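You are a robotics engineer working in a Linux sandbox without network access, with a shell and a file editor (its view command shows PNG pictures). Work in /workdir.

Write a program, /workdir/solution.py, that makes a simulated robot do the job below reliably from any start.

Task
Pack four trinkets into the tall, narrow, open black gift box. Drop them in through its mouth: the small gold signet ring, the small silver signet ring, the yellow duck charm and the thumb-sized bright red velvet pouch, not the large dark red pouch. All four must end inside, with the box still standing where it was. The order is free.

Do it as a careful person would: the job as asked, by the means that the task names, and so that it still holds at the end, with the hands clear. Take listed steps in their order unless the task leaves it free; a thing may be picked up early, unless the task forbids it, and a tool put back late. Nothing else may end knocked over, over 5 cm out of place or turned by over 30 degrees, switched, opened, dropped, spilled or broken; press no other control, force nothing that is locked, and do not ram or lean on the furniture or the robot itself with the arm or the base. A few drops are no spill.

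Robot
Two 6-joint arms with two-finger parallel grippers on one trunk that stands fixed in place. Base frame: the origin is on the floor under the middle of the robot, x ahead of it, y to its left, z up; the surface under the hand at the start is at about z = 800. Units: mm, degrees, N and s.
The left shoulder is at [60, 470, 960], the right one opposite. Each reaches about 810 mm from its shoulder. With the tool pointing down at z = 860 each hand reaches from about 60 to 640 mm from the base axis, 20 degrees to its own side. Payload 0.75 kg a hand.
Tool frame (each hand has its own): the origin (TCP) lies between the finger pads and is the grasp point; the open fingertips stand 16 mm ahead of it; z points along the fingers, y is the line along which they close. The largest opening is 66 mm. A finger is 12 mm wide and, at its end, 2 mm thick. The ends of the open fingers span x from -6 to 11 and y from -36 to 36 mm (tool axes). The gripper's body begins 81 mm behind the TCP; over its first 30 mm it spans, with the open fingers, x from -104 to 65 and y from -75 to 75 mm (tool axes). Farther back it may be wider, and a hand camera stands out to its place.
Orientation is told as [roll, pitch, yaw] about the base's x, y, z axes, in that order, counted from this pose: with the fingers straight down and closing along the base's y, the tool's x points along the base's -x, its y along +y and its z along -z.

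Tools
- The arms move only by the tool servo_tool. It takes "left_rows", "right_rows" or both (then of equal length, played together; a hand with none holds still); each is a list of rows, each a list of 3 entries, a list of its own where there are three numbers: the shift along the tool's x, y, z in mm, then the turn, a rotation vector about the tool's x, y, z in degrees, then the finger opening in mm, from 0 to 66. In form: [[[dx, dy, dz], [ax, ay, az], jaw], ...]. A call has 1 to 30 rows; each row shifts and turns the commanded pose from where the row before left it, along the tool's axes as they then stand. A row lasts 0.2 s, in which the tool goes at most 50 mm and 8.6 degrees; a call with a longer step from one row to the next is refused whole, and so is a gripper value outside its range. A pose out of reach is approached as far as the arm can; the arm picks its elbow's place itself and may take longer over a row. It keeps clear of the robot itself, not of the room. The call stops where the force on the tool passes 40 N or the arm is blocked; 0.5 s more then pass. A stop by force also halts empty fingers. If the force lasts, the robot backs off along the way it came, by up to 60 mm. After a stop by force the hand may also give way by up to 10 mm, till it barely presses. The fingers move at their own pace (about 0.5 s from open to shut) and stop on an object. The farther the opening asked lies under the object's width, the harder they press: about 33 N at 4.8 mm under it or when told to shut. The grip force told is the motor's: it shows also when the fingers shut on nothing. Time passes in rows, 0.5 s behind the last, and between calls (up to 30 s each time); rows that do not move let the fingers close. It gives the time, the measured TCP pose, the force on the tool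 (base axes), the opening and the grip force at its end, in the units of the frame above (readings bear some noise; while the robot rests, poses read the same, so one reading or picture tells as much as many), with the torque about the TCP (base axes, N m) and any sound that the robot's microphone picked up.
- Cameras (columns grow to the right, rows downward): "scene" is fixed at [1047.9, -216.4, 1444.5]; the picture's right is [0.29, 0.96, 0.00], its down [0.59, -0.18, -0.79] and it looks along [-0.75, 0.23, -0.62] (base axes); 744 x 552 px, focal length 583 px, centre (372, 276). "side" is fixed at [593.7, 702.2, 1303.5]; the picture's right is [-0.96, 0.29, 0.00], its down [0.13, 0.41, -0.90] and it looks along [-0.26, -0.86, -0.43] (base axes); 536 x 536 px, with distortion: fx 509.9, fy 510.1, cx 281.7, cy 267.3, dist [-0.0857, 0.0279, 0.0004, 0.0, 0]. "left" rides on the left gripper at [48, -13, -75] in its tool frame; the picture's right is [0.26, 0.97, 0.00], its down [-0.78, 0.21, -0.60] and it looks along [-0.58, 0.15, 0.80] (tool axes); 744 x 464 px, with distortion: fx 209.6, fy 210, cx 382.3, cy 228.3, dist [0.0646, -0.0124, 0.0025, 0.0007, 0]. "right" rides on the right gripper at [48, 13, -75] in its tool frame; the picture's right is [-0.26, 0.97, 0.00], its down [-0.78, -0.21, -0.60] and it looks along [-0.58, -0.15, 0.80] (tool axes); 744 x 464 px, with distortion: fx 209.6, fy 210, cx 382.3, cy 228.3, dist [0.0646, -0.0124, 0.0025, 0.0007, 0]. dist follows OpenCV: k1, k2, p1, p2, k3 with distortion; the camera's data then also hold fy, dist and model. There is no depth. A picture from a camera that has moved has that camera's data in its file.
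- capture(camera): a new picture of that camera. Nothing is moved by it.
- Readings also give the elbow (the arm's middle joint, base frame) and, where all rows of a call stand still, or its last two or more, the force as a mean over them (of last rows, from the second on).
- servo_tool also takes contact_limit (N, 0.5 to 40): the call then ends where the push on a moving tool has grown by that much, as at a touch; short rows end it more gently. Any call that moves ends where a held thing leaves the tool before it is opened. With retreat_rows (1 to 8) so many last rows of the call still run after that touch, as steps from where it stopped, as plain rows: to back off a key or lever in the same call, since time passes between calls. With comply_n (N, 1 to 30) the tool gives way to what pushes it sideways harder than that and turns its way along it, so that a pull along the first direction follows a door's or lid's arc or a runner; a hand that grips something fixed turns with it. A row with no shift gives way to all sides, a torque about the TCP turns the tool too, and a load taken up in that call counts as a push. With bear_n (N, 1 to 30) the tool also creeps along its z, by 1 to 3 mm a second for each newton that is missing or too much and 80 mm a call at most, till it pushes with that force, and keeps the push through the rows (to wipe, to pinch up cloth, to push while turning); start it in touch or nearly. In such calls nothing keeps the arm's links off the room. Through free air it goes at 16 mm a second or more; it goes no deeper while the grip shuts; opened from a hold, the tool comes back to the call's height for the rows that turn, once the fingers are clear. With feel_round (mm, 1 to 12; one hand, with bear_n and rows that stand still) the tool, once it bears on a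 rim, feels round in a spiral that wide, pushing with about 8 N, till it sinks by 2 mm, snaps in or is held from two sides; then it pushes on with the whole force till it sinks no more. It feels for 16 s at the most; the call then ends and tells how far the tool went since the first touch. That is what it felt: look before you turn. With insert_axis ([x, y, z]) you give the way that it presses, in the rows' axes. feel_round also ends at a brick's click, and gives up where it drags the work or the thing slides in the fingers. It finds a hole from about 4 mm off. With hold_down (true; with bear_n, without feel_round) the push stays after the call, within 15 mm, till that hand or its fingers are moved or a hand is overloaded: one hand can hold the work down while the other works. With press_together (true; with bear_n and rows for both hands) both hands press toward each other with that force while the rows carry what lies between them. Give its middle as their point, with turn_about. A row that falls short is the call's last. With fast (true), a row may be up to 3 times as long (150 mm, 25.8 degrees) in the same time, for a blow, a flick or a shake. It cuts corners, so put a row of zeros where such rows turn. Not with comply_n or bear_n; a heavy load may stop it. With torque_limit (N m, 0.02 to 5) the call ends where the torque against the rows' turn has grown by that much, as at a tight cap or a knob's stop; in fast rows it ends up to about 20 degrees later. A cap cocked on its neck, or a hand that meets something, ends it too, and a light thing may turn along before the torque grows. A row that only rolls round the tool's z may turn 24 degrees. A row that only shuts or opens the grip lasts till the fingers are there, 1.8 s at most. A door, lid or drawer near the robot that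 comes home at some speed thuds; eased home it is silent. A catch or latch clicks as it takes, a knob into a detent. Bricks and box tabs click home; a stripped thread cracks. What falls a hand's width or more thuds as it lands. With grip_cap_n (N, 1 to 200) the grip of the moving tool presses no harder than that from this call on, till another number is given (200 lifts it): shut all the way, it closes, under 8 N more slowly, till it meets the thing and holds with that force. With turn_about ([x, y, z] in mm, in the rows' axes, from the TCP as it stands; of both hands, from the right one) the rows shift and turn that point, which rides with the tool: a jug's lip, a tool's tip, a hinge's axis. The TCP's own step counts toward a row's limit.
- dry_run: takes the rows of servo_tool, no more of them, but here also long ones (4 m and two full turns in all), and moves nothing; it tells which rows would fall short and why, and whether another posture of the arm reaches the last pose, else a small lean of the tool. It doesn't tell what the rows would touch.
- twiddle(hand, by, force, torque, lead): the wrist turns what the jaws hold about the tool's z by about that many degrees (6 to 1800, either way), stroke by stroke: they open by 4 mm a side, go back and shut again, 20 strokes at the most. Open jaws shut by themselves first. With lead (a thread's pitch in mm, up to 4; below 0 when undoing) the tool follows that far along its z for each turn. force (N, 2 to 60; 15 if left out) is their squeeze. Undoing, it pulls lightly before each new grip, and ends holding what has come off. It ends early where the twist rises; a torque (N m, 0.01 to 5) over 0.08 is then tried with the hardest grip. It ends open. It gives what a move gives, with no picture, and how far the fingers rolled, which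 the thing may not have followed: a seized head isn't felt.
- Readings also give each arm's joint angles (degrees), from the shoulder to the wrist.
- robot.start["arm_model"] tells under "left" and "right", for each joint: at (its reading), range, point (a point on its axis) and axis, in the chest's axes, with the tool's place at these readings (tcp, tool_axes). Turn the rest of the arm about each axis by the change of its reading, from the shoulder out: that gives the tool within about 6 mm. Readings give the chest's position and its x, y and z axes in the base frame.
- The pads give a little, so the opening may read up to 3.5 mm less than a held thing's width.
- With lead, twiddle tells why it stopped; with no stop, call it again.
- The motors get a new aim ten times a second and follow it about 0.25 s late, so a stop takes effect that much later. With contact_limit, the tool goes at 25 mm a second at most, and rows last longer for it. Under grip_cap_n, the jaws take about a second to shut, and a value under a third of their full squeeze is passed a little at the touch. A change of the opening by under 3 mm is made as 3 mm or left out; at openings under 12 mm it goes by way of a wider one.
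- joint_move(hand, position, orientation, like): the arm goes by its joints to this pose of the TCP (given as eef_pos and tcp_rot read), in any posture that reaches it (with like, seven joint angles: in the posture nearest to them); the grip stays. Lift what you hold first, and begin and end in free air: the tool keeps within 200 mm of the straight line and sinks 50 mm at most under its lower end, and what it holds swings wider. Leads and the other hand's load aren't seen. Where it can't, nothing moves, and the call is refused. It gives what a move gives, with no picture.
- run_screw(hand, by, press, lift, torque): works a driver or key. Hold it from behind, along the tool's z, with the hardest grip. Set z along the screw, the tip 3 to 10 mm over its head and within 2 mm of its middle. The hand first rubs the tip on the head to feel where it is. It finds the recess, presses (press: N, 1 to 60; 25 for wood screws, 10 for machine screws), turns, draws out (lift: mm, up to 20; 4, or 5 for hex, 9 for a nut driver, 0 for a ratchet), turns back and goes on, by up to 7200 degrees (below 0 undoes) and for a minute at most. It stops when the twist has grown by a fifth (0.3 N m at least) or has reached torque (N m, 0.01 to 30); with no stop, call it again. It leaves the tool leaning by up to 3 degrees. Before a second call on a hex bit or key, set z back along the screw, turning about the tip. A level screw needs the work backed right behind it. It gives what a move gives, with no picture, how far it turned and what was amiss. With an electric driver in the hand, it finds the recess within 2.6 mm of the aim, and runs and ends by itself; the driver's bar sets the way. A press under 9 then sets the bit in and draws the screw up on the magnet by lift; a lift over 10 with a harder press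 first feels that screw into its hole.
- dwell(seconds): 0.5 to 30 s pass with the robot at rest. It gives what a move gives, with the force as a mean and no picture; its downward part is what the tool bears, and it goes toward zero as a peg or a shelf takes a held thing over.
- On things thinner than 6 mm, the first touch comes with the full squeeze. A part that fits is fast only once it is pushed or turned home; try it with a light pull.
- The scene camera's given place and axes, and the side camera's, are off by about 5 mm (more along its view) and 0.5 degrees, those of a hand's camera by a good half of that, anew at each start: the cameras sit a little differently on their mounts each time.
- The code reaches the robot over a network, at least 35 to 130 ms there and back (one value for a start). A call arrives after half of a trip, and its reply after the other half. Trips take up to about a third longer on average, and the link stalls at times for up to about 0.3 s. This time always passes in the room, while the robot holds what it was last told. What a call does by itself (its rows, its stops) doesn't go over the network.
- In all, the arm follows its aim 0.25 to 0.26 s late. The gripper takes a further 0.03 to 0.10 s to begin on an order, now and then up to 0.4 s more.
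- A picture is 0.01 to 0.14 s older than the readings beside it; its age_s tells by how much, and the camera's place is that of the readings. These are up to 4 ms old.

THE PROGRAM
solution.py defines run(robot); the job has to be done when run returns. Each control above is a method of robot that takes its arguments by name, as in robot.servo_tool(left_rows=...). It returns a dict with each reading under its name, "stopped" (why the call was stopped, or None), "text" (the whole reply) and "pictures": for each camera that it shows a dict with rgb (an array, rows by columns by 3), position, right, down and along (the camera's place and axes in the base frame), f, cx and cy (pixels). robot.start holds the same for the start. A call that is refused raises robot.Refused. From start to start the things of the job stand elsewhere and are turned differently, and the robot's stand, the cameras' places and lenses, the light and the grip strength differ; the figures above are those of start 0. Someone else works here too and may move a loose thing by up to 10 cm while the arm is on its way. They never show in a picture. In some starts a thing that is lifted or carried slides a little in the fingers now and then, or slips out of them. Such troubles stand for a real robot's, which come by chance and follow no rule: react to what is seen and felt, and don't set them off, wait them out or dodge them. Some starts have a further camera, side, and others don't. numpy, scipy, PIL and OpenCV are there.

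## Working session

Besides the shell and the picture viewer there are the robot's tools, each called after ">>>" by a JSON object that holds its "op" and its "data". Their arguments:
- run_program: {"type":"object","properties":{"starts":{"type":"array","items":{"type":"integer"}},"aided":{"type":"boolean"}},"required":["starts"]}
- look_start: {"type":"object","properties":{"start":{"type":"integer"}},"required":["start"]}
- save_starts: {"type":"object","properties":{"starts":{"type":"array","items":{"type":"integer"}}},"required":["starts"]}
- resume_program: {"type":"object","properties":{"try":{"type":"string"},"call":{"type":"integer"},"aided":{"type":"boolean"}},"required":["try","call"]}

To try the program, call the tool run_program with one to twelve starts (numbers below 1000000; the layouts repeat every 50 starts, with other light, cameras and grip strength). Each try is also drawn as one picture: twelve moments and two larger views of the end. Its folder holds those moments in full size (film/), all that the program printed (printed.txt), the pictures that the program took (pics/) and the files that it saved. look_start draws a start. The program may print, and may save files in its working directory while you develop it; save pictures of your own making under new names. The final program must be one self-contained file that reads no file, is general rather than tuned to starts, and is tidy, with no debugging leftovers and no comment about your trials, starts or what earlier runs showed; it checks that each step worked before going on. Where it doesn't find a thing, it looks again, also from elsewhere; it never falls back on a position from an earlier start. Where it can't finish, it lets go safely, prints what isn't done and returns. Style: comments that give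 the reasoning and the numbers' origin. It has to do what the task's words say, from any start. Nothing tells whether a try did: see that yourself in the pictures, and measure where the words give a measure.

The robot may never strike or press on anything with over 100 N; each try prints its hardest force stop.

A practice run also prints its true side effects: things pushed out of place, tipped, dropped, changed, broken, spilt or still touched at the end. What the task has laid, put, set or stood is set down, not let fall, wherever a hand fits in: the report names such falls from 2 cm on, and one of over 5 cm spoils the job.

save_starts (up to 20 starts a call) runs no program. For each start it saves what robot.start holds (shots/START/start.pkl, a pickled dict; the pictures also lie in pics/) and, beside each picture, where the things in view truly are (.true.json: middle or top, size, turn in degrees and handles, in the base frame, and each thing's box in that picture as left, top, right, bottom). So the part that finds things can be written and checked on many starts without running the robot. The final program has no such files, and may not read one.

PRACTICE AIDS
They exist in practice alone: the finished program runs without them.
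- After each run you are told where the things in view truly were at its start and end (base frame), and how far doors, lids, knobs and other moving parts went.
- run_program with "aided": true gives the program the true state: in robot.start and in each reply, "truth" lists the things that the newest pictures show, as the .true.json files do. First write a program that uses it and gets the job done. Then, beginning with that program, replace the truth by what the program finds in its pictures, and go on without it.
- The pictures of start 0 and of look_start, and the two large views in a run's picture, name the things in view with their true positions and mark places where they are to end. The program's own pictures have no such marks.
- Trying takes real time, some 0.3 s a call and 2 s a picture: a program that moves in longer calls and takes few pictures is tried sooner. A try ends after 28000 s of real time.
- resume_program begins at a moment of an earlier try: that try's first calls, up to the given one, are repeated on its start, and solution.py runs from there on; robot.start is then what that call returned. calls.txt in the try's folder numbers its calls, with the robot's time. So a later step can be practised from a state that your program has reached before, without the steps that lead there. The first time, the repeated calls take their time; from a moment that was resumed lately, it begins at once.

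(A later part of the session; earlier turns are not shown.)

View /workdir/view/a.jpg

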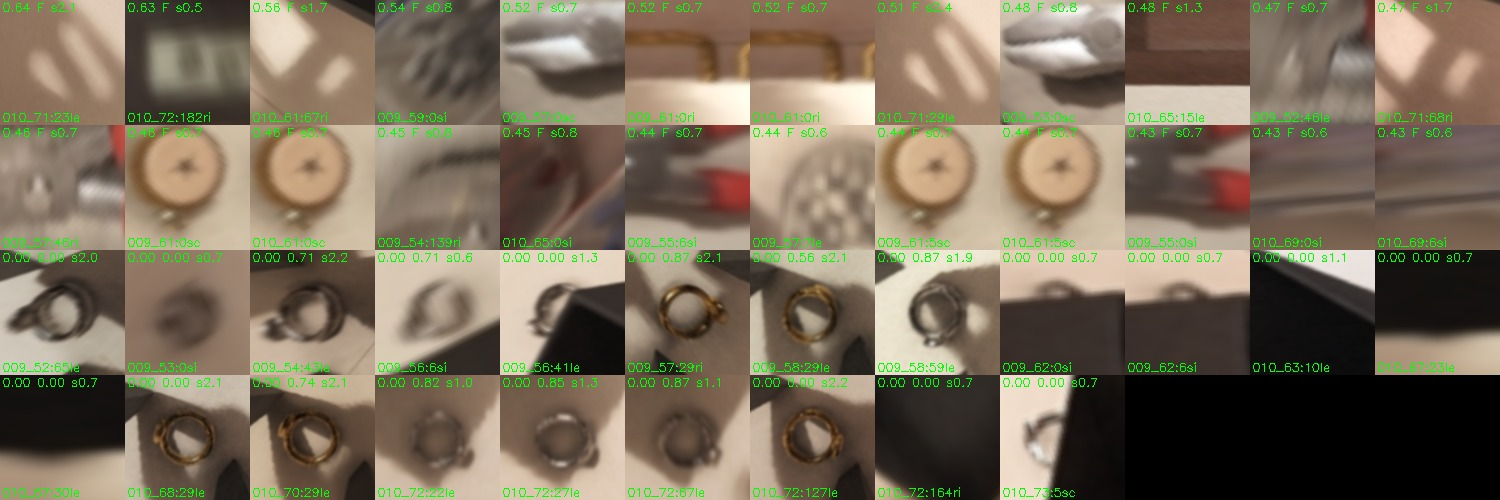

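```bash
cd /workdir; ls; wc -l parts/* dev/* tools/*; cat parts/p1_geo.py; cat parts/p2_view.py
```

```text
dev
parts
pics
runs
shots
solution.py
start0
tools
view
   108 parts/p1_geo.py
   277 parts/p2_view.py
    42 parts/p3_kin.py
    53 parts/p4_belief.py
   107 parts/p5_arm.py
   221 parts/p6_world.py
   119 parts/p7_plan.py
   284 parts/p8_job.py
    62 dev/hooks.py
     6 tools/asm.py
    47 tools/calib_fit.py
    58 tools/calib_obs.py
    15 tools/crops.py
    15 tools/data.py
     5 tools/ed.py
    56 tools/fit_fingers.py
    30 tools/kin.py
    19 tools/ls_truth.py
    17 tools/mk_ringset.py
    39 tools/probe_head.py
    18 tools/pv.py
    19 tools/replay.py
    16 tools/sheet.py
    22 tools/t_appr.py
    11 tools/t_box.py
    14 tools/t_box2.py
    11 tools/t_boxmove.py
    18 tools/t_dbg.py
    21 tools/t_end.py
    34 tools/t_false.py
    14 tools/t_fing.py
    31 tools/t_fixed.py
    12 tools/t_plan.py
    23 tools/t_red.py
    17 tools/t_red2.py
    16 tools/t_ring1.py
    16 tools/t_rings.py
    29 tools/t_ringset.py
    16 tools/t_size.py
    13 tools/t_slack.py
    19 tools/t_start.py
    14 tools/t_tip.py
    12 tools/tr.py
  1996 total
import itertools

import cv2
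import numpy as np
from scipy import ndimage
from scipy.optimize import least_squares
from scipy.spatial.transform import Rotation

HANDS = ("left", "right")
UP = np.array([0.0, 0.0, 1.0])
TABLE = 800.0
ZONE = ((150.0, 790.0), (-410.0, 410.0))
BOX_HALF, BOX_HEIGHT = 30.0, 75.0
RING_RADIUS = 9.4
BOX_SIZE = np.array([BOX_HALF, BOX_HALF, BOX_HEIGHT / 2])
BOX_FRAME = np.array([p for p in itertools.product((-1, 0, 1), repeat=3) if np.abs(p).sum() > 1])
SPOKES = np.array([[np.cos(a), np.sin(a), 0] for a in np.radians(np.arange(0, 360, 15))])
MIDDLE = {"ring": 3.0, "duck": 8.0, "pouch": 18.0, "box": 0.0}
VAGUE = {"ring": [60, 60, 0.5, 3], "duck": [60, 60, 1.5, 1], "pouch": [60, 60, 3, 1], "box": [60, 60, 0.3, 20]}
SURE = {"ring": 0.6, "duck": 0.5, "pouch": 0.5, "box": 0.68}
DOUBTFUL = 0.3
TIP_LIFT = {"ring": 0.0, "duck": 1.0, "pouch": 8.0}
GIRTH = {"ring": 2.0, "duck": 8.0, "pouch": 16.0}
JAW = {"ring": 42.0, "duck": 42.0, "pouch": 50.0}
GRIP = 15.0
RELAY_COST = 12.0
HOVER, OVER_RIM = 150.0, 65.0


def turn(vector):
    """Rotation matrix of a rotation vector in degrees."""
    return cv2.Rodrigues(np.radians(np.asarray(vector, float)))[0]


def turn_between(first, second):
    """Rotation vector in degrees, in the axes of first, that leads to second."""
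    return Rotation.from_matrix(first.T @ second).as_rotvec(degrees=True)


def unit(vectors):
    return vectors / np.linalg.norm(vectors, axis=-1, keepdims=True)


def apart(a, b):
    """Distance in the plane of the table."""
    return float(np.hypot(a[0] - b[0], a[1] - b[1]))


def in_zone(p):
    return ((p[..., 0] > ZONE[0][0]) & (p[..., 0] < ZONE[0][1])
            & (p[..., 1] > ZONE[1][0]) & (p[..., 1] < ZONE[1][1]))


def disc(radius):
    size = 2 * max(1, int(round(radius))) + 1
    return cv2.getStructuringElement(cv2.MORPH_ELLIPSE, (size, size))


class Lens:
    """A camera's inner geometry, with the ray and the solid angle of each pixel."""

    def __init__(self, picture):
        self.height, self.width = picture["rgb"].shape[:2]
        self.focal = np.array([picture["f"], picture.get("fy", picture["f"])], float)
        self.centre = np.array([picture["cx"], picture["cy"]], float)
        self.dist = np.zeros(5)
        told = np.ravel(picture.get("dist", []))[:5]
        self.dist[:len(told)] = told
        pixels = np.dstack(np.meshgrid(np.arange(self.width), np.arange(self.height)))
        flat = (pixels - self.centre) / self.focal
        ideal = flat.copy()
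        for _ in range(12):
            ideal += flat - self.distort(ideal)
        self.rays = unit(np.dstack([ideal, np.ones(ideal.shape[:2])]))
        self.solid = np.linalg.norm(np.cross(np.gradient(self.rays, axis=0),
                                             np.gradient(self.rays, axis=1)), axis=2)
        self.widest = 1.1 * np.linalg.norm(ideal, axis=2).max()

    def distort(self, ideal):
        k1, k2, p1, p2, k3 = self.dist
        x, y = ideal[..., 0], ideal[..., 1]
        rr = x * x + y * y
        gain = 1 + rr * (k1 + rr * (k2 + rr * k3))
        return np.stack([x * gain + 2 * p1 * x * y + p2 * (rr + 2 * x * x),
                         y * gain + 2 * p2 * x * y + p1 * (rr + 2 * y * y)], -1)

    def pixel(self, points):
        """Pixels of points in the camera's axes; what lies out of view stays out of it."""
        ideal = points[..., :2] / np.maximum(points[..., 2:], 1e-3)
        spread = np.linalg.norm(ideal, axis=-1, keepdims=True)
        ideal = ideal * np.minimum(1.0, self.widest / np.maximum(spread, 1e-9))
        return self.distort(ideal) * self.focal + self.centre


def sample(image, pixels, outside=0.0):
    """Bilinear look-up of a one-channel picture at any array of pixels."""
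    return ndimage.map_coordinates(image, [pixels[..., 1], pixels[..., 0]], np.float32,
                                   order=1, cval=outside)


def camera_pose(picture):
    axes = np.array([picture["right"], picture["down"], picture["along"]], float).T
    return np.array(picture["position"], float), Rotation.from_matrix(axes).as_matrix()


def tool_pose(reading, hand):
    turned = Rotation.from_euler("xyz", reading[hand + "_tcp_rot"], degrees=True).as_matrix()
    return np.array(reading[hand + "_eef_pos"], float), turned @ np.diag([-1.0, 1.0, -1.0])


# ---------------------------------------------------------------- pictures

class Sighting:
    """Points of a thing (own axes), and the pixels that they were seen at along some normals."""

    def __init__(self, spot, merit, points, normals, pixels, noise):
        self.spot, self.merit = spot, merit
        self.points, self.normals, self.pixels, self.noise = points, normals, pixels, noise
        # Along its longest line, by as much as that is longer than it is broad.
        self.stretch = np.zeros(3)


def placed(kind, spot, points):
    """A thing's own points in the base frame. spot is x, y, z and the box's yaw or a ring's oversize in %."""
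    return spot[:3] + (points @ turn([0, 0, spot[3]]).T if kind == "box" else points * (1 + spot[3] / 100))


def finger_outline(opening, side):
    """Corners of one finger in tool axes: a 9 mm tip that widens to 57 x 26 mm, 68 mm back."""
    sections = [(16, -2, 7, 0, 2), (-24, -16, 20, 3, 20), (-40, -21, 25, 4, 26),
                (-52, -25, 33, 5, 27), (-70, -18, 26, 5, 27)]
    return np.array([[[x, side * (opening / 2 + y), z] for x in (x0, x1) for y in (y0, y1)]
                     for z, x0, x1, y0, y1 in sections], float)


class View:
    """One picture, sorted into colour classes, with the camera's best known pose."""

    def __init__(self, camera, lens, rgb):
        self.camera, self.lens = camera, lens
        self.rgb = cv2.GaussianBlur(rgb.astype(np.float32), (0, 0), 0.7) + 1
        # Blue weighs most: gold stands out least in red.
        self.grey = self.rgb @ np.float32([0.2, 0.3, 0.5])
        self.hidden = np.zeros(self.grey.shape, bool)
        self.place = self.axes = self.joints = self.tcp = self.tool = None

    def pixel(self, points):
        return self.lens.pixel((points - self.place) @ self.axes)

    def hand_pixel(self, points):
        return self.pixel(self.tcp + points @ self.tool.T)

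    def on_level(self, rays, height):
        """Where rays in the camera's axes meet a level; rays that rise end far away."""
        rays = rays @ self.axes.T
        return self.place + rays * (height - self.place[2]) / np.minimum(rays[..., 2:], -1e-3)

    def scale(self, point):
        """Pixels per mm at a point."""
        return self.lens.focal[0] / max(20.0, (point - self.place) @ self.axes[:, 2])

    def hide(self, pixels, margin):
        patch = np.zeros(self.grey.shape, np.uint8)
        cv2.fillConvexPoly(patch, cv2.convexHull(np.int32(pixels.reshape(-1, 2))), 1)
        self.hidden |= cv2.dilate(patch, disc(margin)) > 0

    def sort_colours(self):
        """Colours count against the bench top, which takes out exposure and colour cast."""
        bench = in_zone(self.on_level(self.lens.rays, TABLE)) & ~self.hidden
        if bench.sum() < 2000:
            bench = np.ones_like(bench)
        lit = np.percentile(self.grey[bench], 85)
        toned = np.log(self.rgb / np.median(self.rgb[bench & (self.grey > 0.6 * lit)], axis=0))
        red, yellow = toned[..., 0] - toned[..., 1], toned[..., 1] - toned[..., 2]
        self.grey = self.grey / lit
        # In these log ratios a shadow on the bench reaches 0.25, the duck and the pouch
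        # about 1.1. The box has at most 0.27 of the bench's brightness, a shadow over 0.35.
        plain = (abs(red - 0.08) < 0.24) & (abs(yellow - 0.08) < 0.24)
        self.bench = plain & (self.grey > 0.3)
        # Close to the box or the fingers a shadow is darker still.
        self.shaded = plain & (self.grey > 0.2) & ~self.hidden
        self.dark = self.grey < 0.33
        # The pouch is crimson (yellow about -0.17), the pliers' handles scarlet (+0.04): neighbours vote.
        reddish = (red > 0.6) & (self.rgb[..., 0] > 0.12 * lit)
        self.tinted = {"duck": (yellow > 0.6) & (abs(red - 0.2) < 0.3) & (self.grey > 0.1),
                       "pouch": reddish & (cv2.blur(reddish * (yellow + 0.03), (7, 7)) < 0)}

    def share(self, mask, pixels, outside=0.0):
        return sample(mask.view(np.uint8), pixels, outside)

    def dark_edges(self, pixels, along, inside, reach, slide=0):
        """Steps from dark to bright, sought across model edges: (found, normals, pixels).

        With slide, the whole model is first shifted by up to so many pixels to where it fits best.
        """
        normals = unit(along - pixels)[:, ::-1] * [1, -1]
        normals *= np.sign(((pixels - inside) * normals).sum(1, keepdims=True))
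        shifted = pixels + np.mgrid[-slide:slide + 1, -slide:slide + 1].reshape(2, -1).T[:, None]
        within, without = (sample(self.grey, shifted + side * normals, 1.0) for side in (-2, 2))
        pixels = shifted[np.clip(1 - within / without, 0, 0.6).sum(1).argmax()]
        steps = np.arange(-reach - 3, reach + 3.01, 0.25)
        levels = sample(self.grey, pixels[:, None] + normals[:, None] * steps[:, None], np.nan)
        dark, bright = levels[:, :-24], levels[:, 24:]
        rise = np.nan_to_num(levels[:, 16:-8] - levels[:, 8:-16]) * (dark < 0.55 * bright)
        best, rows = rise.argmax(1), np.arange(len(pixels))
        found = (rise[rows, best] > 0.08) & (best > 0) & (best < rise.shape[1] - 1)
        return found, normals, pixels + normals * steps[best + 12, None]

    # -- rings

    def rings(self, known):
        """Thin circles of a ring's size on the bench; the known places are tried in any case."""
        xs, ys = (np.arange(low, high + 1.0) for low, high in ZONE)
        grid = np.stack(np.meshgrid(xs, ys, TABLE + MIDDLE["ring"], indexing="ij"), -1)[:, :, 0]
        pixels = self.pixel(grid)
        grey = sample(self.grey, pixels)
        # A median over 13 mm wipes out the band and keeps the edges of shadows.
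        ground = cv2.medianBlur(np.uint8(np.clip(grey * 180, 0, 255)), 13) / np.float32(180)
        marks = np.minimum(abs(grey - ground) / np.maximum(ground, 0.25), 0.25)
        marks *= 1 - self.share(self.hidden, pixels, 1.0)
        radius = np.hypot(*np.mgrid[-20:21, -20:21])
        sizes, scores = (0.87, 1.0, 1.15), []
        for size in sizes:
            off = abs(radius - size * RING_RADIUS)
            band, beside = off < 1.5, (off > 4) & (off < 7)
            scores.append(cv2.filter2D(marks, -1, band / band.sum() - beside / beside.sum()))
        top = np.max(scores, axis=0)
        peaks = np.argwhere((top == cv2.dilate(top, disc(10))) & (top > 0.012))
        peaks = sorted(map(tuple, peaks), key=lambda at: -top[at])[:60]
        starts = [(i, j, sizes[np.argmax([score[i, j] for score in scores])]) for i, j in peaks]
        starts += [(*np.int32(np.rint(spot - grid[0, 0]))[:2], 1.0) for spot in known if in_zone(spot)]
        # A ring lies by itself or beside the box, unlike a rivet or the eye of a pendant.
        plain = np.pad((marks < 0.12) * self.share(self.bench | self.dark | self.hidden, pixels, 1.0), 20)
        found = []
        for i, j, size in starts:
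            # Below half a pixel per mm the band is too thin to tell from specks.
            ring = self.scale(grid[i, j]) > 0.5 and self.ring_at(grid[i, j], RING_RADIUS * size)
            if ring and all(apart(ring.spot, other.spot) > 8 for other in found):
                ring.merit *= plain[i:i + 41, j:j + 41][radius > 17].mean() ** 2
                found.append(ring)
        return found

    def band(self, centre, radius):
        """Along each spoke: whether both ends are bench, whether a band crosses it, where, how strongly."""
        steps = np.linspace(0.4, 1.7, 40)
        pixels = self.pixel(centre + SPOKES[:, None] * (radius * steps)[:, None])
        levels = sample(self.grey, pixels)
        inner, outer = levels[:, :3].mean(1), levels[:, -3:].mean(1)
        ground = inner[:, None] + np.outer(outer - inner, np.linspace(0, 1, len(steps)))
        marks = (abs(levels - ground) / np.maximum(ground, 0.2))[:, 6:-10]
        bare = self.share(self.shaded, pixels[:, [0, -1]]).min(1) > 0.5
        contrast = marks.max(1)
        # A shadow's edge leaves a mark too, but a weaker one than the step that it makes.
        crossed = bare & (contrast > np.maximum(0.06, 0.7 * abs(outer - inner) / (outer + 0.01)))
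        weights = np.maximum(marks - 0.4 * contrast[:, None], 1e-6)
        return bare, crossed, radius * (weights @ steps[6:-10]) / weights.sum(1), contrast

    def ring_at(self, centre, radius):
        """Fits a circle to the band's middle line."""
        for _ in range(3):
            _, good, radii, contrast = self.band(centre, radius)
            if good.sum() < 15:
                return None
            terms, trust = np.c_[SPOKES[:, :2], np.ones(len(SPOKES))], good * 1.0
            for _ in range(4):
                fit = np.linalg.lstsq(terms * trust[:, None], radii * trust, rcond=None)[0]
                misfit = abs(terms @ fit - radii)
                trust = good / np.sqrt(1 + (misfit / 0.4) ** 2)
            centre, radius = centre + [fit[0], fit[1], 0], fit[2]
            if not 0.7 < radius / RING_RADIUS < 1.35:
                return None
        round_share = np.mean(good & (misfit < 0.13 * radius))
        if round_share < 0.55:
            return None
        pixels = self.pixel(centre + radius * SPOKES[::3])
        merit = (round_share * min(4 * np.median(contrast[good]), 1.0)
                 * np.exp(-((radius / RING_RADIUS - 1) / 0.3) ** 2))
        return Sighting(centre, merit, RING_RADIUS * SPOKES[::3], unit(pixels - self.pixel(centre)), pixels,
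                        0.4 + 0.2 * self.scale(centre))

    # -- duck and pouch

    def blobs(self, kind):
        """Patches of the duck's yellow or the pouch's red that have its size and lie alone."""
        mask = cv2.morphologyEx(np.uint8(self.tinted[kind] & ~self.hidden), cv2.MORPH_CLOSE, disc(1))
        _, labels, stats, middles = cv2.connectedComponentsWithStats(mask)
        found = []
        for label in 1 + np.argsort(-stats[1:, 4]):
            left, top, width, height, area = stats[label]
            if area < 20 or not (0 < left < self.lens.width - width and 0 < top < self.lens.height - height):
                continue
            # A lesser patch close to a found one is a part of it, like the bead on the duck.
            if any(apart(middles[label], blob.pixels[0]) < 35 * self.scale(blob.spot) for blob in found):
                continue
            crop = np.s_[max(top - 12, 0):top + height + 12, max(left - 12, 0):left + width + 12]
            blob = self.blob_at(kind, crop, ndimage.binary_fill_holes(labels[crop] == label))
            if blob:
                found.append(blob)
        return found

    def blob_at(self, kind, crop, patch):
        rays, solid = self.lens.rays[crop], self.lens.solid[crop]
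        # The duck's body is a ball under a thin star and a bead: its thickest part is its middle.
        depth = cv2.distanceTransform(np.uint8(patch), cv2.DIST_L2, 5)
        core = patch if kind == "pouch" else depth > 0.6 * depth.max()
        ray = unit(solid[core] @ rays[core])
        spot = self.on_level(ray, TABLE + MIDDLE[kind])
        if not in_zone(spot):
            return None
        distance = np.linalg.norm(spot - self.place)
        area = solid[patch].sum() * distance ** 2
        spread, lines = np.linalg.eigh(np.cov(rays[patch].T * distance, aweights=solid[patch]))
        breadth, length = 4 * np.sqrt(np.maximum(spread[1:], 1e-6))
        fullness = area / (np.pi / 4 * breadth * length)
        least, most, longest = {"duck": (80, 480, 48), "pouch": (330, 1500, 58)}[kind]
        if not (least < area < most and length < min(longest, 3 * breadth) and fullness > 0.45):
            return None
        # Around it there is the bench, or in part a finger or the box; what is packed has only the box.
        fringe = cv2.dilate(np.uint8(patch), disc(6)) > cv2.dilate(np.uint8(patch), disc(3))
        free = fringe & ~self.hidden[crop] & (self.bench[crop] | ~self.dark[crop])
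        cut = 1 - free.sum() / fringe.sum()
        if cut > 0.7 or self.bench[crop][free].mean() < 0.4:
            return None
        pixel = self.lens.pixel(ray)
        # From above, the star cuts into the duck's patch; the pouch's is always full.
        merit = self.bench[crop][free].mean() * (min(fullness / 0.8, 1.0) if kind == "duck" else fullness ** 3)
        if self.hidden[crop][fringe].any():
            merit = min(merit, DOUBTFUL)
        blob = Sighting(spot, merit, np.zeros((2, 3)), np.eye(2), np.array([pixel, pixel]),
                        0.5 + (1.2 + 15 * cut) * self.scale(spot))
        blob.stretch = (length - breadth) * self.axes @ lines[:, 2]
        return blob

    # -- box

    def boxes(self, centre, span, yaws):
        """Boxes within span of centre: the places that are dark within and have the bench around."""
        xs, ys = (np.arange(c - s, c + s + 1.0, 5.0) for c, s in zip(centre, span))
        feet = np.stack(np.meshgrid(xs, ys, TABLE), -1).reshape(-1, 3)
        core = self.pixel(feet[:, None] + BOX_SIZE * UP + 15 * np.r_[np.eye(3), -np.eye(3)])
        feet = feet[self.share(self.dark & ~self.hidden, core).mean(1) > 0.6]
        guesses = []
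        for yaw in yaws if len(feet) else ():
            inner, outer = (self.pixel(feet[:, None] + (BOX_FRAME * (BOX_SIZE + grow) + BOX_SIZE * UP)
                                       @ turn([0, 0, yaw]).T) for grow in (-5, 5))
            scores = (self.share(self.dark | self.hidden, inner, 1.0).mean(1) ** 3
                      * self.share(self.bench & ~self.dark & ~self.hidden, outer).mean(1))
            guesses += [(scores[i], np.r_[feet[i], yaw]) for i in np.flatnonzero(scores > 0.15)]
        starts = []
        for _, guess in sorted(guesses, key=lambda pair: -pair[0])[:300]:
            if len(starts) < 8 and all(np.linalg.norm(guess - start) > 20 for start in starts):
                starts.append(guess)
        return [box for box in map(self.box_at, starts) if box]

    def box_edges(self, spot, reach):
        """The outline lies between a face that looks at the camera and one that doesn't.

        Gives its points (own axes), and the picture's edges within reach mm of them.
        """
        middle = spot[:3] + BOX_SIZE * UP
        eye = (self.place - middle) @ turn([0, 0, spot[3]])
        edges = [edge for edge in BOX_FRAME if np.abs(edge).sum() == 2 and (edge * eye > BOX_SIZE).sum() == 1]
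        points, along = (np.array([(edge + (part + on) * (edge == 0) + UP) * BOX_SIZE for edge in edges
                                   for part in np.linspace(-0.8, 0.8, 6)]) for on in (0, 0.01))
        found, normals, pixels = self.dark_edges(
            self.pixel(placed("box", spot, points)), self.pixel(placed("box", spot, along)),
            self.pixel(middle), 2 + reach * self.scale(middle))
        return points, found & (self.share(self.hidden, pixels, 1.0) < 0.5), normals, pixels

    def box_at(self, spot):
        """Fits the box's outline from spot on. The merit is the share of it that then lies on an edge."""
        for reach in (8, 5, 3):
            points, found, normals, pixels = self.box_edges(spot, reach)
            if found.sum() < 10:
                return None
            noise = 0.7 + self.scale(spot[:3] + BOX_SIZE * UP)

            def misfit(change):
                moved = placed("box", spot + np.insert(change, 2, 0), points)
                return np.r_[((self.pixel(moved) - pixels) * normals).sum(1)[found] / noise, change / 10]

            fit = least_squares(misfit, np.zeros(3), loss="cauchy", max_nfev=8)
            spot = spot + np.insert(fit.x, 2, 0)
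        merit = np.exp(-fit.fun[:-3] ** 2 / 2).sum() / len(points)
        return Sighting(spot, merit, points[found], normals[found], pixels[found], 1.8)
```

```bash
cd /workdir; cat parts/p3_kin.py parts/p4_belief.py parts/p5_arm.py parts/p6_world.py
```

```text
# ---------------------------------------------------------------- kinematics

class Linkage:
    """One arm as waist, shoulder, elbow, forearm roll, wrist and tool roll, in degrees.

    All six at zero stand the arm straight up; shoulder, elbow and wrist bend it outward.
    """

    def __init__(self, start, hand):
        model = start["arm_model"][hand]
        points = np.array(model["point"], float)
        self.shoulder = start["chest position"] + points[1] @ np.array(start["chest axes"])
        self.upper = np.linalg.norm(points[3] - points[1])
        self.fore = np.linalg.norm(points[5] - points[3])
        self.hand = np.linalg.norm(model["tcp"] - points[5])

    def pose(self, joints):
        waist, shoulder, elbow, roll, wrist, spin = joints
        upper = turn([0, 0, waist]) @ turn([0, shoulder, 0])
        fore = upper @ turn([0, elbow, 0])
        axes = fore @ turn([0, 0, roll]) @ turn([0, wrist, 0]) @ turn([0, 0, spin])
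        return self.shoulder + self.upper * upper[:, 2] + self.fore * fore[:, 2] + self.hand * axes[:, 2], axes

    def reach(self, place, axes):
        """Distance of the wrist from the shoulder."""
        return np.linalg.norm(place - self.hand * axes[:, 2] - self.shoulder)

    def joints(self, place, axes):
        """The elbow-up posture for a pose; beyond reach, the stretched one."""
        to_wrist = place - self.hand * axes[:, 2] - self.shoulder
        level = np.hypot(to_wrist[0], to_wrist[1])
        bend = (to_wrist @ to_wrist - self.upper ** 2 - self.fore ** 2) / (2 * self.upper * self.fore)
        elbow = np.arccos(np.clip(bend, -1, 1))
        shoulder = np.arctan2(level, to_wrist[2]) - np.arctan2(
            self.fore * np.sin(elbow), self.upper + self.fore * np.cos(elbow))
        waist, shoulder, elbow = np.degrees([np.arctan2(to_wrist[1], to_wrist[0]), shoulder, elbow])
        rest = (turn([0, 0, waist]) @ turn([0, shoulder + elbow, 0])).T @ axes
        roll, wrist, spin = np.degrees([np.arctan2(rest[1, 2], rest[0, 2]), np.arccos(np.clip(rest[2, 2], -1, 1)),
                                        np.arctan2(rest[2, 1], -rest[2, 0])])
        return np.array([waist, shoulder, elbow, roll, wrist, spin])


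# ---------------------------------------------------------------- estimation

class Belief:
    """Kalman filter over named groups of unknowns: errors of arms and cameras, places of things."""

    def __init__(self):
        self.mean, self.cov, self.where = np.zeros(0), np.zeros((0, 0)), {}

    def __getitem__(self, name):
        return self.mean[self.where[name]]

    def reset(self, name, value, sigma):
        """Starts a group anew, with no ties to the others."""
        if name not in self.where:
            self.where[name] = len(self.mean) + np.arange(len(sigma))
            self.mean, self.cov = np.pad(self.mean, (0, len(sigma))), np.pad(self.cov, (0, len(sigma)))
        at = self.where[name]
        self.mean[at] = value
        self.cov[at, :] = self.cov[:, at] = 0
        self.loosen(name, sigma)

    def loosen(self, name, sigma):
        self.cov[self.where[name], self.where[name]] += np.square(sigma)

    def fuse(self, names, misfit, gate):
        """Takes in a measurement unless its chi-square passes gate; tells whether it did.

        misfit() gives its residuals, in standard deviations, at the present mean.
        """
        prior = self.mean.copy()
        for _ in range(3):
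            now = misfit()
            slope = np.zeros((len(now), len(prior)))
            for i in np.concatenate([self.where[name] for name in names]):
                self.mean[i] += 0.01
                slope[:, i] = (misfit() - now) / 0.01
                self.mean[i] -= 0.01
            wanted = slope @ (self.mean - prior) - now
            noise = np.ones(len(now))
            for _ in range(4):
                gain = np.linalg.solve(slope @ self.cov @ slope.T + np.diag(noise), slope @ self.cov).T
                step = gain @ wanted
                # Cauchy weights: a stray edge point counts for little.
                noise = 1 + (slope @ step - wanted) ** 2
            self.mean = prior + step
        if step @ np.linalg.solve(self.cov, step) + 2 * np.percentile(noise - 1, 70) > gate:
            self.mean = prior
            return False
        self.cov = self.cov - gain @ slope @ self.cov
        self.cov = (self.cov + self.cov.T) / 2
        return True


# ---------------------------------------------------------------- arms

class Setback(Exception):
    """A step did not work; the thing in question is tried anew."""


class Arm:
    """Brings the joints to given readings, and knows from the belief where the tool then truly is."""

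    # Half the band in which friction holds each joint, in degrees (measured with small steps).
    SLACK = np.array([0.12, 1.15, 0.37, 0.1, 0.25, 0.1])
    # For less than this a joint is not turned back: crossing the band is less exact than that.
    TURN_BACK = np.array([0.1, 0.5, 0.3, 0.3, 0.3, 0.5])

    def __init__(self, robot, hand, belief):
        self.robot, self.hand, self.belief = robot, hand, belief
        self.links = Linkage(robot.start, hand)
        self.side = np.sign(self.links.shoulder[1])
        self.read(robot.start)
        self.jaw = 66.0
        self.aim, self.sag, self.way = self.joints.copy(), np.zeros(6), np.zeros(6)
        self.parked = False
        # Errors of the six joint readings, and of the shoulder's place and lean.
        belief.reset(hand, 0, [1.5, 1.2, 1.5, 3.5, 2.0, 3.5, 4, 4, 4, 0.5, 0.5])

    def read(self, reply):
        self.joints = self.links.joints(*tool_pose(reply, self.hand))
        self.opening = reply[self.hand + "_opening"]

    def pose(self, joints=None):
        """The tool's true place and axes at these readings, or at the present ones."""
        error = self.belief[self.hand]
        place, axes = self.links.pose((self.joints if joints is None else joints) + error[:6])
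        lean, shoulder = turn([error[9], error[10], 0]), self.links.shoulder
        return shoulder + error[6:9] + lean @ (place - shoulder), lean @ axes

    def solve(self, place, axes):
        """The readings at which the tool truly has this pose."""
        error = self.belief[self.hand]
        lean, shoulder = turn([error[9], error[10], 0]), self.links.shoulder
        return self.links.joints(shoulder + (place - shoulder - error[6:9]) @ lean, lean.T @ axes) - error[:6]

    def play(self, rows, **options):
        reply = self.robot.servo_tool(**{self.hand + "_rows": rows}, **options)
        self.read(reply)
        return reply

    def rows(self, aims):
        poses = [self.links.pose(aim) for aim in aims]
        return [[((place - before) @ was).tolist(), turn_between(was, axes).tolist(), self.jaw]
                for (before, was), (place, axes) in zip(poses, poses[1:])]

    def go(self, place, axes, pace=25.0, learn=True):
        """Moves all joints in step, the tool by pace mm a row.

        Each joint is aimed past its goal by what it lagged last time, and one that
        turns back first crosses its friction band, so that all start together.
        """
        goal = self.solve(place, axes)
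        needed = ((goal - self.joints) * self.way > 0) | (abs(goal - self.joints) > self.TURN_BACK)
        way = np.where(needed, np.sign(goal - self.joints), self.way)
        first = self.aim + (way - self.way) * self.SLACK
        last = np.where(needed, goal + self.sag + way * self.SLACK, self.aim)
        trial = np.array([row[:2] for row in self.rows(np.linspace(first, last, 9))])
        count = int(np.ceil(8 * (np.linalg.norm(trial, axis=2) / [pace, 7.0]).max())) + 1
        rows = self.rows([self.aim, *np.linspace(first, last, count + 1)])
        for begin in range(0, len(rows), 27):
            reply = self.play(rows[begin:begin + 27] + self.rest(2))
            self.way, self.parked = way, False
            if reply["stopped"] or "out of reach" in reply["text"]:
                # Standing still lets fingers that have lost their load shut.
                self.play(self.rest(6))
                self.aim = self.joints + self.sag + way * self.SLACK
                raise Setback(f"the {self.hand} arm stopped short: {reply['stopped'] or 'out of reach'}")
        self.aim = last
        if learn:
            self.sag = self.aim - self.joints - way * self.SLACK

    def ease(self, place, axes):
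        """Goes in ever shorter legs, so that each makes good what the one before missed."""
        for share in (0.55, 0.7, 1.0):
            here = self.pose()[0]
            self.go(here + share * (place - here), axes, 10)

    def rest(self, count):
        return [[[0, 0, 0], [0, 0, 0], self.jaw]] * count

    def set_jaw(self, jaw):
        self.jaw = float(np.clip(jaw, 0, 66))
        self.play(self.rest(6), grip_cap_n=GRIP)

    def holds(self):
        return self.jaw == 0 and self.opening > 1.5

    def park(self):
        """To its own side and high up, out of the other arm's way, looking at the bench."""
        if self.parked:
            return
        place, yaw, lean = np.array([330.0, 330.0 * self.side, 1080.0]), -35.0 * self.side, 15.0
        axes = hand_axes(yaw, lean)
        self.go(place, axes)
        # joint_move takes an absolute pose, which makes the dead-reckoned aim exact again.
        self.aim = self.links.joints(place, axes)
        self.read(self.robot.joint_move(hand=self.hand, position=place.tolist(), orientation=[0, -lean, yaw]))
        self.way, self.sag, self.parked = np.zeros(6), self.aim - self.joints, True


# ---------------------------------------------------------------- what is where

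class Thing:
    """state is 'lost', 'lying', 'held' or 'packed'; seen_in is the last view that showed it."""

    def __init__(self, name, kind):
        self.name, self.kind = name, kind
        self.state, self.seen_in, self.sighting = "lost", None, None
        # The cameras that have seen it clearly at its present place.
        self.witnesses = set()
        # Where it was last known to be, and whether it last left the fingers over the box.
        self.left_at, self.over_mouth = None, False
        self.tries = 0
        # While it is held: by which arm, with what axes it was gripped, and its place in tool axes.
        self.arm = self.gripped = self.load = None


def finger_edges(opening, side):
    """Points on the fingertips' outline as the hand camera sees it, their edges' run, a point within."""
    edges = (([7.2, 0, 16], [-2, 0, 16]), ([-2, 0, 16], [-9.4, 1.9, -6]), ([7.2, 3.4, 16], [13.5, 7.2, -6]))
    rows = [np.array([np.add(begin, part * np.subtract(end, begin)) for part in (share, share + 0.01)]
                     + [[2.5, 4, 6]]) for begin, end in edges for share in (0.2, 0.4, 0.6, 0.8)]
    return (np.array(rows) + [0, opening / 2, 0]).transpose(1, 0, 2) * [1, side, 1]


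class World:
    """Follows the things through all pictures, and calibrates arms and cameras on them."""

    # Chi-square beyond which a sighting is not the thing at its known place: about 4.5 sigma.
    GATE = 22.0
    # A thing may be moved by 100 mm; the rest is for the cameras' errors.
    ROAM = 135.0

    def __init__(self, robot):
        self.robot, self.belief = robot, Belief()
        self.arms = {hand: Arm(robot, hand, self.belief) for hand in HANDS}
        pictures = robot.start["pictures"]
        self.fixed = [camera for camera in pictures if camera not in HANDS]
        self.lenses = {camera: Lens(picture) for camera, picture in pictures.items()}
        self.mounts, self.latest, self.phantoms = {}, {}, []
        for camera, picture in pictures.items():
            place, axes = camera_pose(picture)
            if camera in HANDS:
                tcp, tool = tool_pose(robot.start, camera)
                self.mounts[camera] = (place - tcp) @ tool, tool.T @ axes
                self.belief.reset(camera + " camera", 0, [3, 3, 5, 0.4, 0.4, 0.4])
            else:
                self.mounts[camera] = place, axes
                self.belief.reset(camera + " camera", 0, [6, 6, 10, 0.6, 0.6, 0.6])
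        self.box = Thing("box", "box")
        self.trinkets = [Thing("first ring", "ring"), Thing("second ring", "ring"),
                         Thing("duck", "duck"), Thing("pouch", "pouch")]

    def spot(self, thing):
        return self.belief[thing.name][:3]

    def adopt(self, thing, spot):
        self.belief.reset(thing.name, np.r_[spot, 0][:4], VAGUE[thing.kind])
        thing.state, thing.witnesses = "lying", set()

    def lose(self, thing, near):
        thing.state, thing.left_at = "lost", np.array(near)

    def aim(self, view):
        """Gives a view its camera's pose as now believed."""
        error, (place, axes) = self.belief[view.camera + " camera"], self.mounts[view.camera]
        view.place, view.axes = place + axes @ error[:3], axes @ turn(error[3:])
        if view.camera in HANDS:
            view.tcp, view.tool = self.arms[view.camera].pose(view.joints)
            view.place, view.axes = view.tcp + view.tool @ view.place, view.tool @ view.axes
        return view

    def look(self, camera, picture=None):
        """Takes a picture and learns from all that it shows."""
        picture = picture or self.robot.capture(camera=camera)["pictures"][camera]
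        view = View(camera, self.lenses[camera], picture["rgb"])
        if camera in HANDS:
            arm, (place, axes), (offset, tilt) = self.arms[camera], camera_pose(picture), self.mounts[camera]
            view.joints = arm.links.joints(place - axes @ tilt.T @ offset, axes @ tilt.T)
            if camera in self.latest:
                # The joints' errors change a little with the posture.
                moved = np.linalg.norm(view.joints - self.latest[camera].joints)
                self.belief.loosen(camera, np.r_[np.full(6, 0.02 + 0.025 * np.sqrt(moved)), np.zeros(5)])
            self.mask_hand(self.aim(view), arm)
        self.aim(view).sort_colours()
        # The unmistakable colours come first: they set the camera's pose right for the rest.
        for kind in ("pouch", "duck", "box", "ring"):
            self.follow(view, [thing for thing in [self.box] + self.trinkets
                               if thing.kind == kind and thing.state != "held"])
        self.latest[camera] = view
        return view

    def fit_finger(self, view, opening, side):
        """A fingertip's outline shows how the camera sits on the hand."""
        tip = finger_edges(opening, side)
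        # The mount's error of up to 10 mm is 20 pixels at the fingertips.
        found, normals, pixels = view.dark_edges(*view.hand_pixel(tip), 3, 20)

        def misfit():
            return ((self.aim(view).hand_pixel(tip[0]) - pixels) * normals).sum(1)[found] / 1.2

        # Against a dark background an edge goes missing, and the rest would mislead.
        if found.reshape(3, 4).sum(1).min() >= 3:
            self.belief.fuse([view.camera + " camera"], misfit, self.GATE)
        self.aim(view)

    def mask_hand(self, view, arm):
        """Hides the fingers and what they hold; empty ones first serve to fit the mount."""
        if arm.jaw == 0:
            view.hide(view.hand_pixel([2.6, 0, 8] + 24 * np.r_[np.eye(3), -np.eye(3)]), 12)
        else:
            view.sort_colours()
            for side in (-1, 1):
                self.fit_finger(view, arm.opening, side)
        for side in (-1, 1):
            sections = finger_outline(arm.opening, side)
            for front, back in zip(sections, sections[1:]):
                view.hide(view.hand_pixel(np.linspace(front, back, 6)), 6)

    def follow(self, view, things):
        """Matches a view's sightings with the things of one kind."""
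        if not things:
            return
        sightings = [s for s in self.sightings(view, things[0].kind) if s.merit > 0.1
                     and all(kind != things[0].kind or apart(s.spot, spot) > 30 for kind, spot in self.phantoms)]
        pairs = [(apart(s.spot, self.spot(thing)) - 30 * s.merit, thing, s)
                 for thing in things if thing.state == "lying" for s in sightings]
        for mismatch, thing, sighting in sorted(pairs, key=lambda pair: pair[0]):
            if mismatch < 40 and thing.seen_in is not view and sighting in sightings:
                if self.fuse(view, thing, sighting):
                    sightings.remove(sighting)
        for thing in sorted(things, key=lambda thing: thing.state == "packed"):
            others = [other for other in things if other is not thing]
            free = [s for s in sightings if s.merit > SURE[thing.kind] and self.may_be_at(view, thing, others, s.spot)]
            if free:
                best = max(free, key=lambda s: s.merit)
                sightings.remove(best)
                self.adopt(thing, best.spot)
                self.fuse(view, thing, best)

    def may_be_at(self, view, thing, others, spot):
        """Whether a sighting that fits no known place can be this thing, found or moved."""
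        lying = [other for other in others if other.state == "lying"]
        if thing.seen_in is view or any(apart(spot, self.spot(other)) < 20 for other in lying):
            return False
        # From afar or at under 20 degrees to the bench, size and place are too vague to go by.
        if view.scale(spot[:3]) < 0.5 or unit(view.place - spot[:3])[2] < 0.34:
            return False
        if thing.state == "lying":
            return apart(spot, self.spot(thing)) < self.ROAM and self.looks_bare(view, thing)
        if thing.state == "packed":
            # It may have missed the mouth, if no other of its kind can be what lies there.
            return apart(spot, self.spot(self.box)) < self.ROAM and all(other.seen_in is view for other in lying)
        return True

    def sightings(self, view, kind):
        if kind == "ring":
            return view.rings([self.spot(thing) for thing in self.trinkets
                               if thing.kind == kind and thing.state == "lying"])
        if kind != "box":
            return view.blobs(kind)
        if self.box.state == "lost":
            return view.boxes(np.mean(ZONE, axis=1), np.ptp(ZONE, axis=1) / 2, range(0, 90, 9))
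        known = self.belief["box"]
        boxes = [box for box in [view.box_at(known)] if box and box.merit > 0.2]
        if not boxes or boxes[0].merit < 0.5:
            boxes += [box for box in view.boxes(known, [self.ROAM] * 2, known[3] + np.arange(-45, 45, 9))
                      if box.merit > 0.4]
        return boxes

    def fuse(self, view, thing, sighting):
        def misfit():
            points = placed(thing.kind, self.belief[thing.name], sighting.points)
            return ((self.aim(view).pixel(points) - sighting.pixels) * sighting.normals).sum(1) / sighting.noise

        names = [thing.name, view.camera + " camera"] + [view.camera] * (view.camera in HANDS)
        fits = self.belief.fuse(names, misfit, self.GATE)
        self.aim(view)
        if fits:
            thing.seen_in, thing.sighting = view, sighting
            if sighting.merit > SURE[thing.kind]:
                thing.witnesses.add(view.camera)
        return fits

    def looks_bare(self, view, thing):
        """Whether the view shows the bench, and clearly enough, where the thing should be."""
        spot = self.spot(thing)
        if thing.kind == "box":
            points = placed("box", self.belief["box"], BOX_FRAME * (BOX_SIZE - 4) + BOX_SIZE * UP)
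            return view.share(view.bench & ~view.dark & ~view.hidden, view.pixel(points)).mean() > 0.1
        if view.scale(spot) < 0.55:
            return False
        if thing.kind == "ring":
            bare, crossed, _, _ = view.band(spot, RING_RADIUS)
            lit = view.share(view.bench, view.pixel(spot + RING_RADIUS * SPOKES)) > 0.5
            return (bare & lit).sum() > 15 and crossed.sum() < 7
        return view.share(view.bench & ~view.hidden, view.pixel(spot + 4 * SPOKES)).mean() > 0.7

    def touched_bench(self, arm):
        self.belief.fuse([arm.hand], lambda: np.array([lowest_tip(*arm.pose()) - TABLE]), self.GATE)

    def clutter(self, centre, views, spare=24):
        """A function that tells how far points are from any room near centre not seen to be empty.

        Room is empty where some view sees the bench through it.
        """
        step = 6.0
        corner = np.array([centre[0] - 186, centre[1] - 186, TABLE + 9])
        cells = corner + step * np.moveaxis(np.mgrid[:63, :63, :13], 0, -1)
        empty = np.zeros(cells.shape[:3], bool)
        for view in views:
            self.aim(view)
            clear = cv2.morphologyEx(np.uint8(view.bench), cv2.MORPH_CLOSE, disc(3 * view.scale(centre)))
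            empty |= view.share((clear > 0) & ~view.hidden, view.pixel(cells)) > 0.5
        empty |= np.linalg.norm((cells - centre)[..., :2], axis=-1) < spare
        # What stands on the bench reaches down to it.
        full = np.logical_and.accumulate(~empty, axis=2)
        distance = ndimage.distance_transform_edt(~np.pad(full, ((0, 0), (0, 0), (0, 6))), step)
        return lambda points: ndimage.map_coordinates(distance, ((points - corner) / step).T, order=1, cval=50.0).T
```

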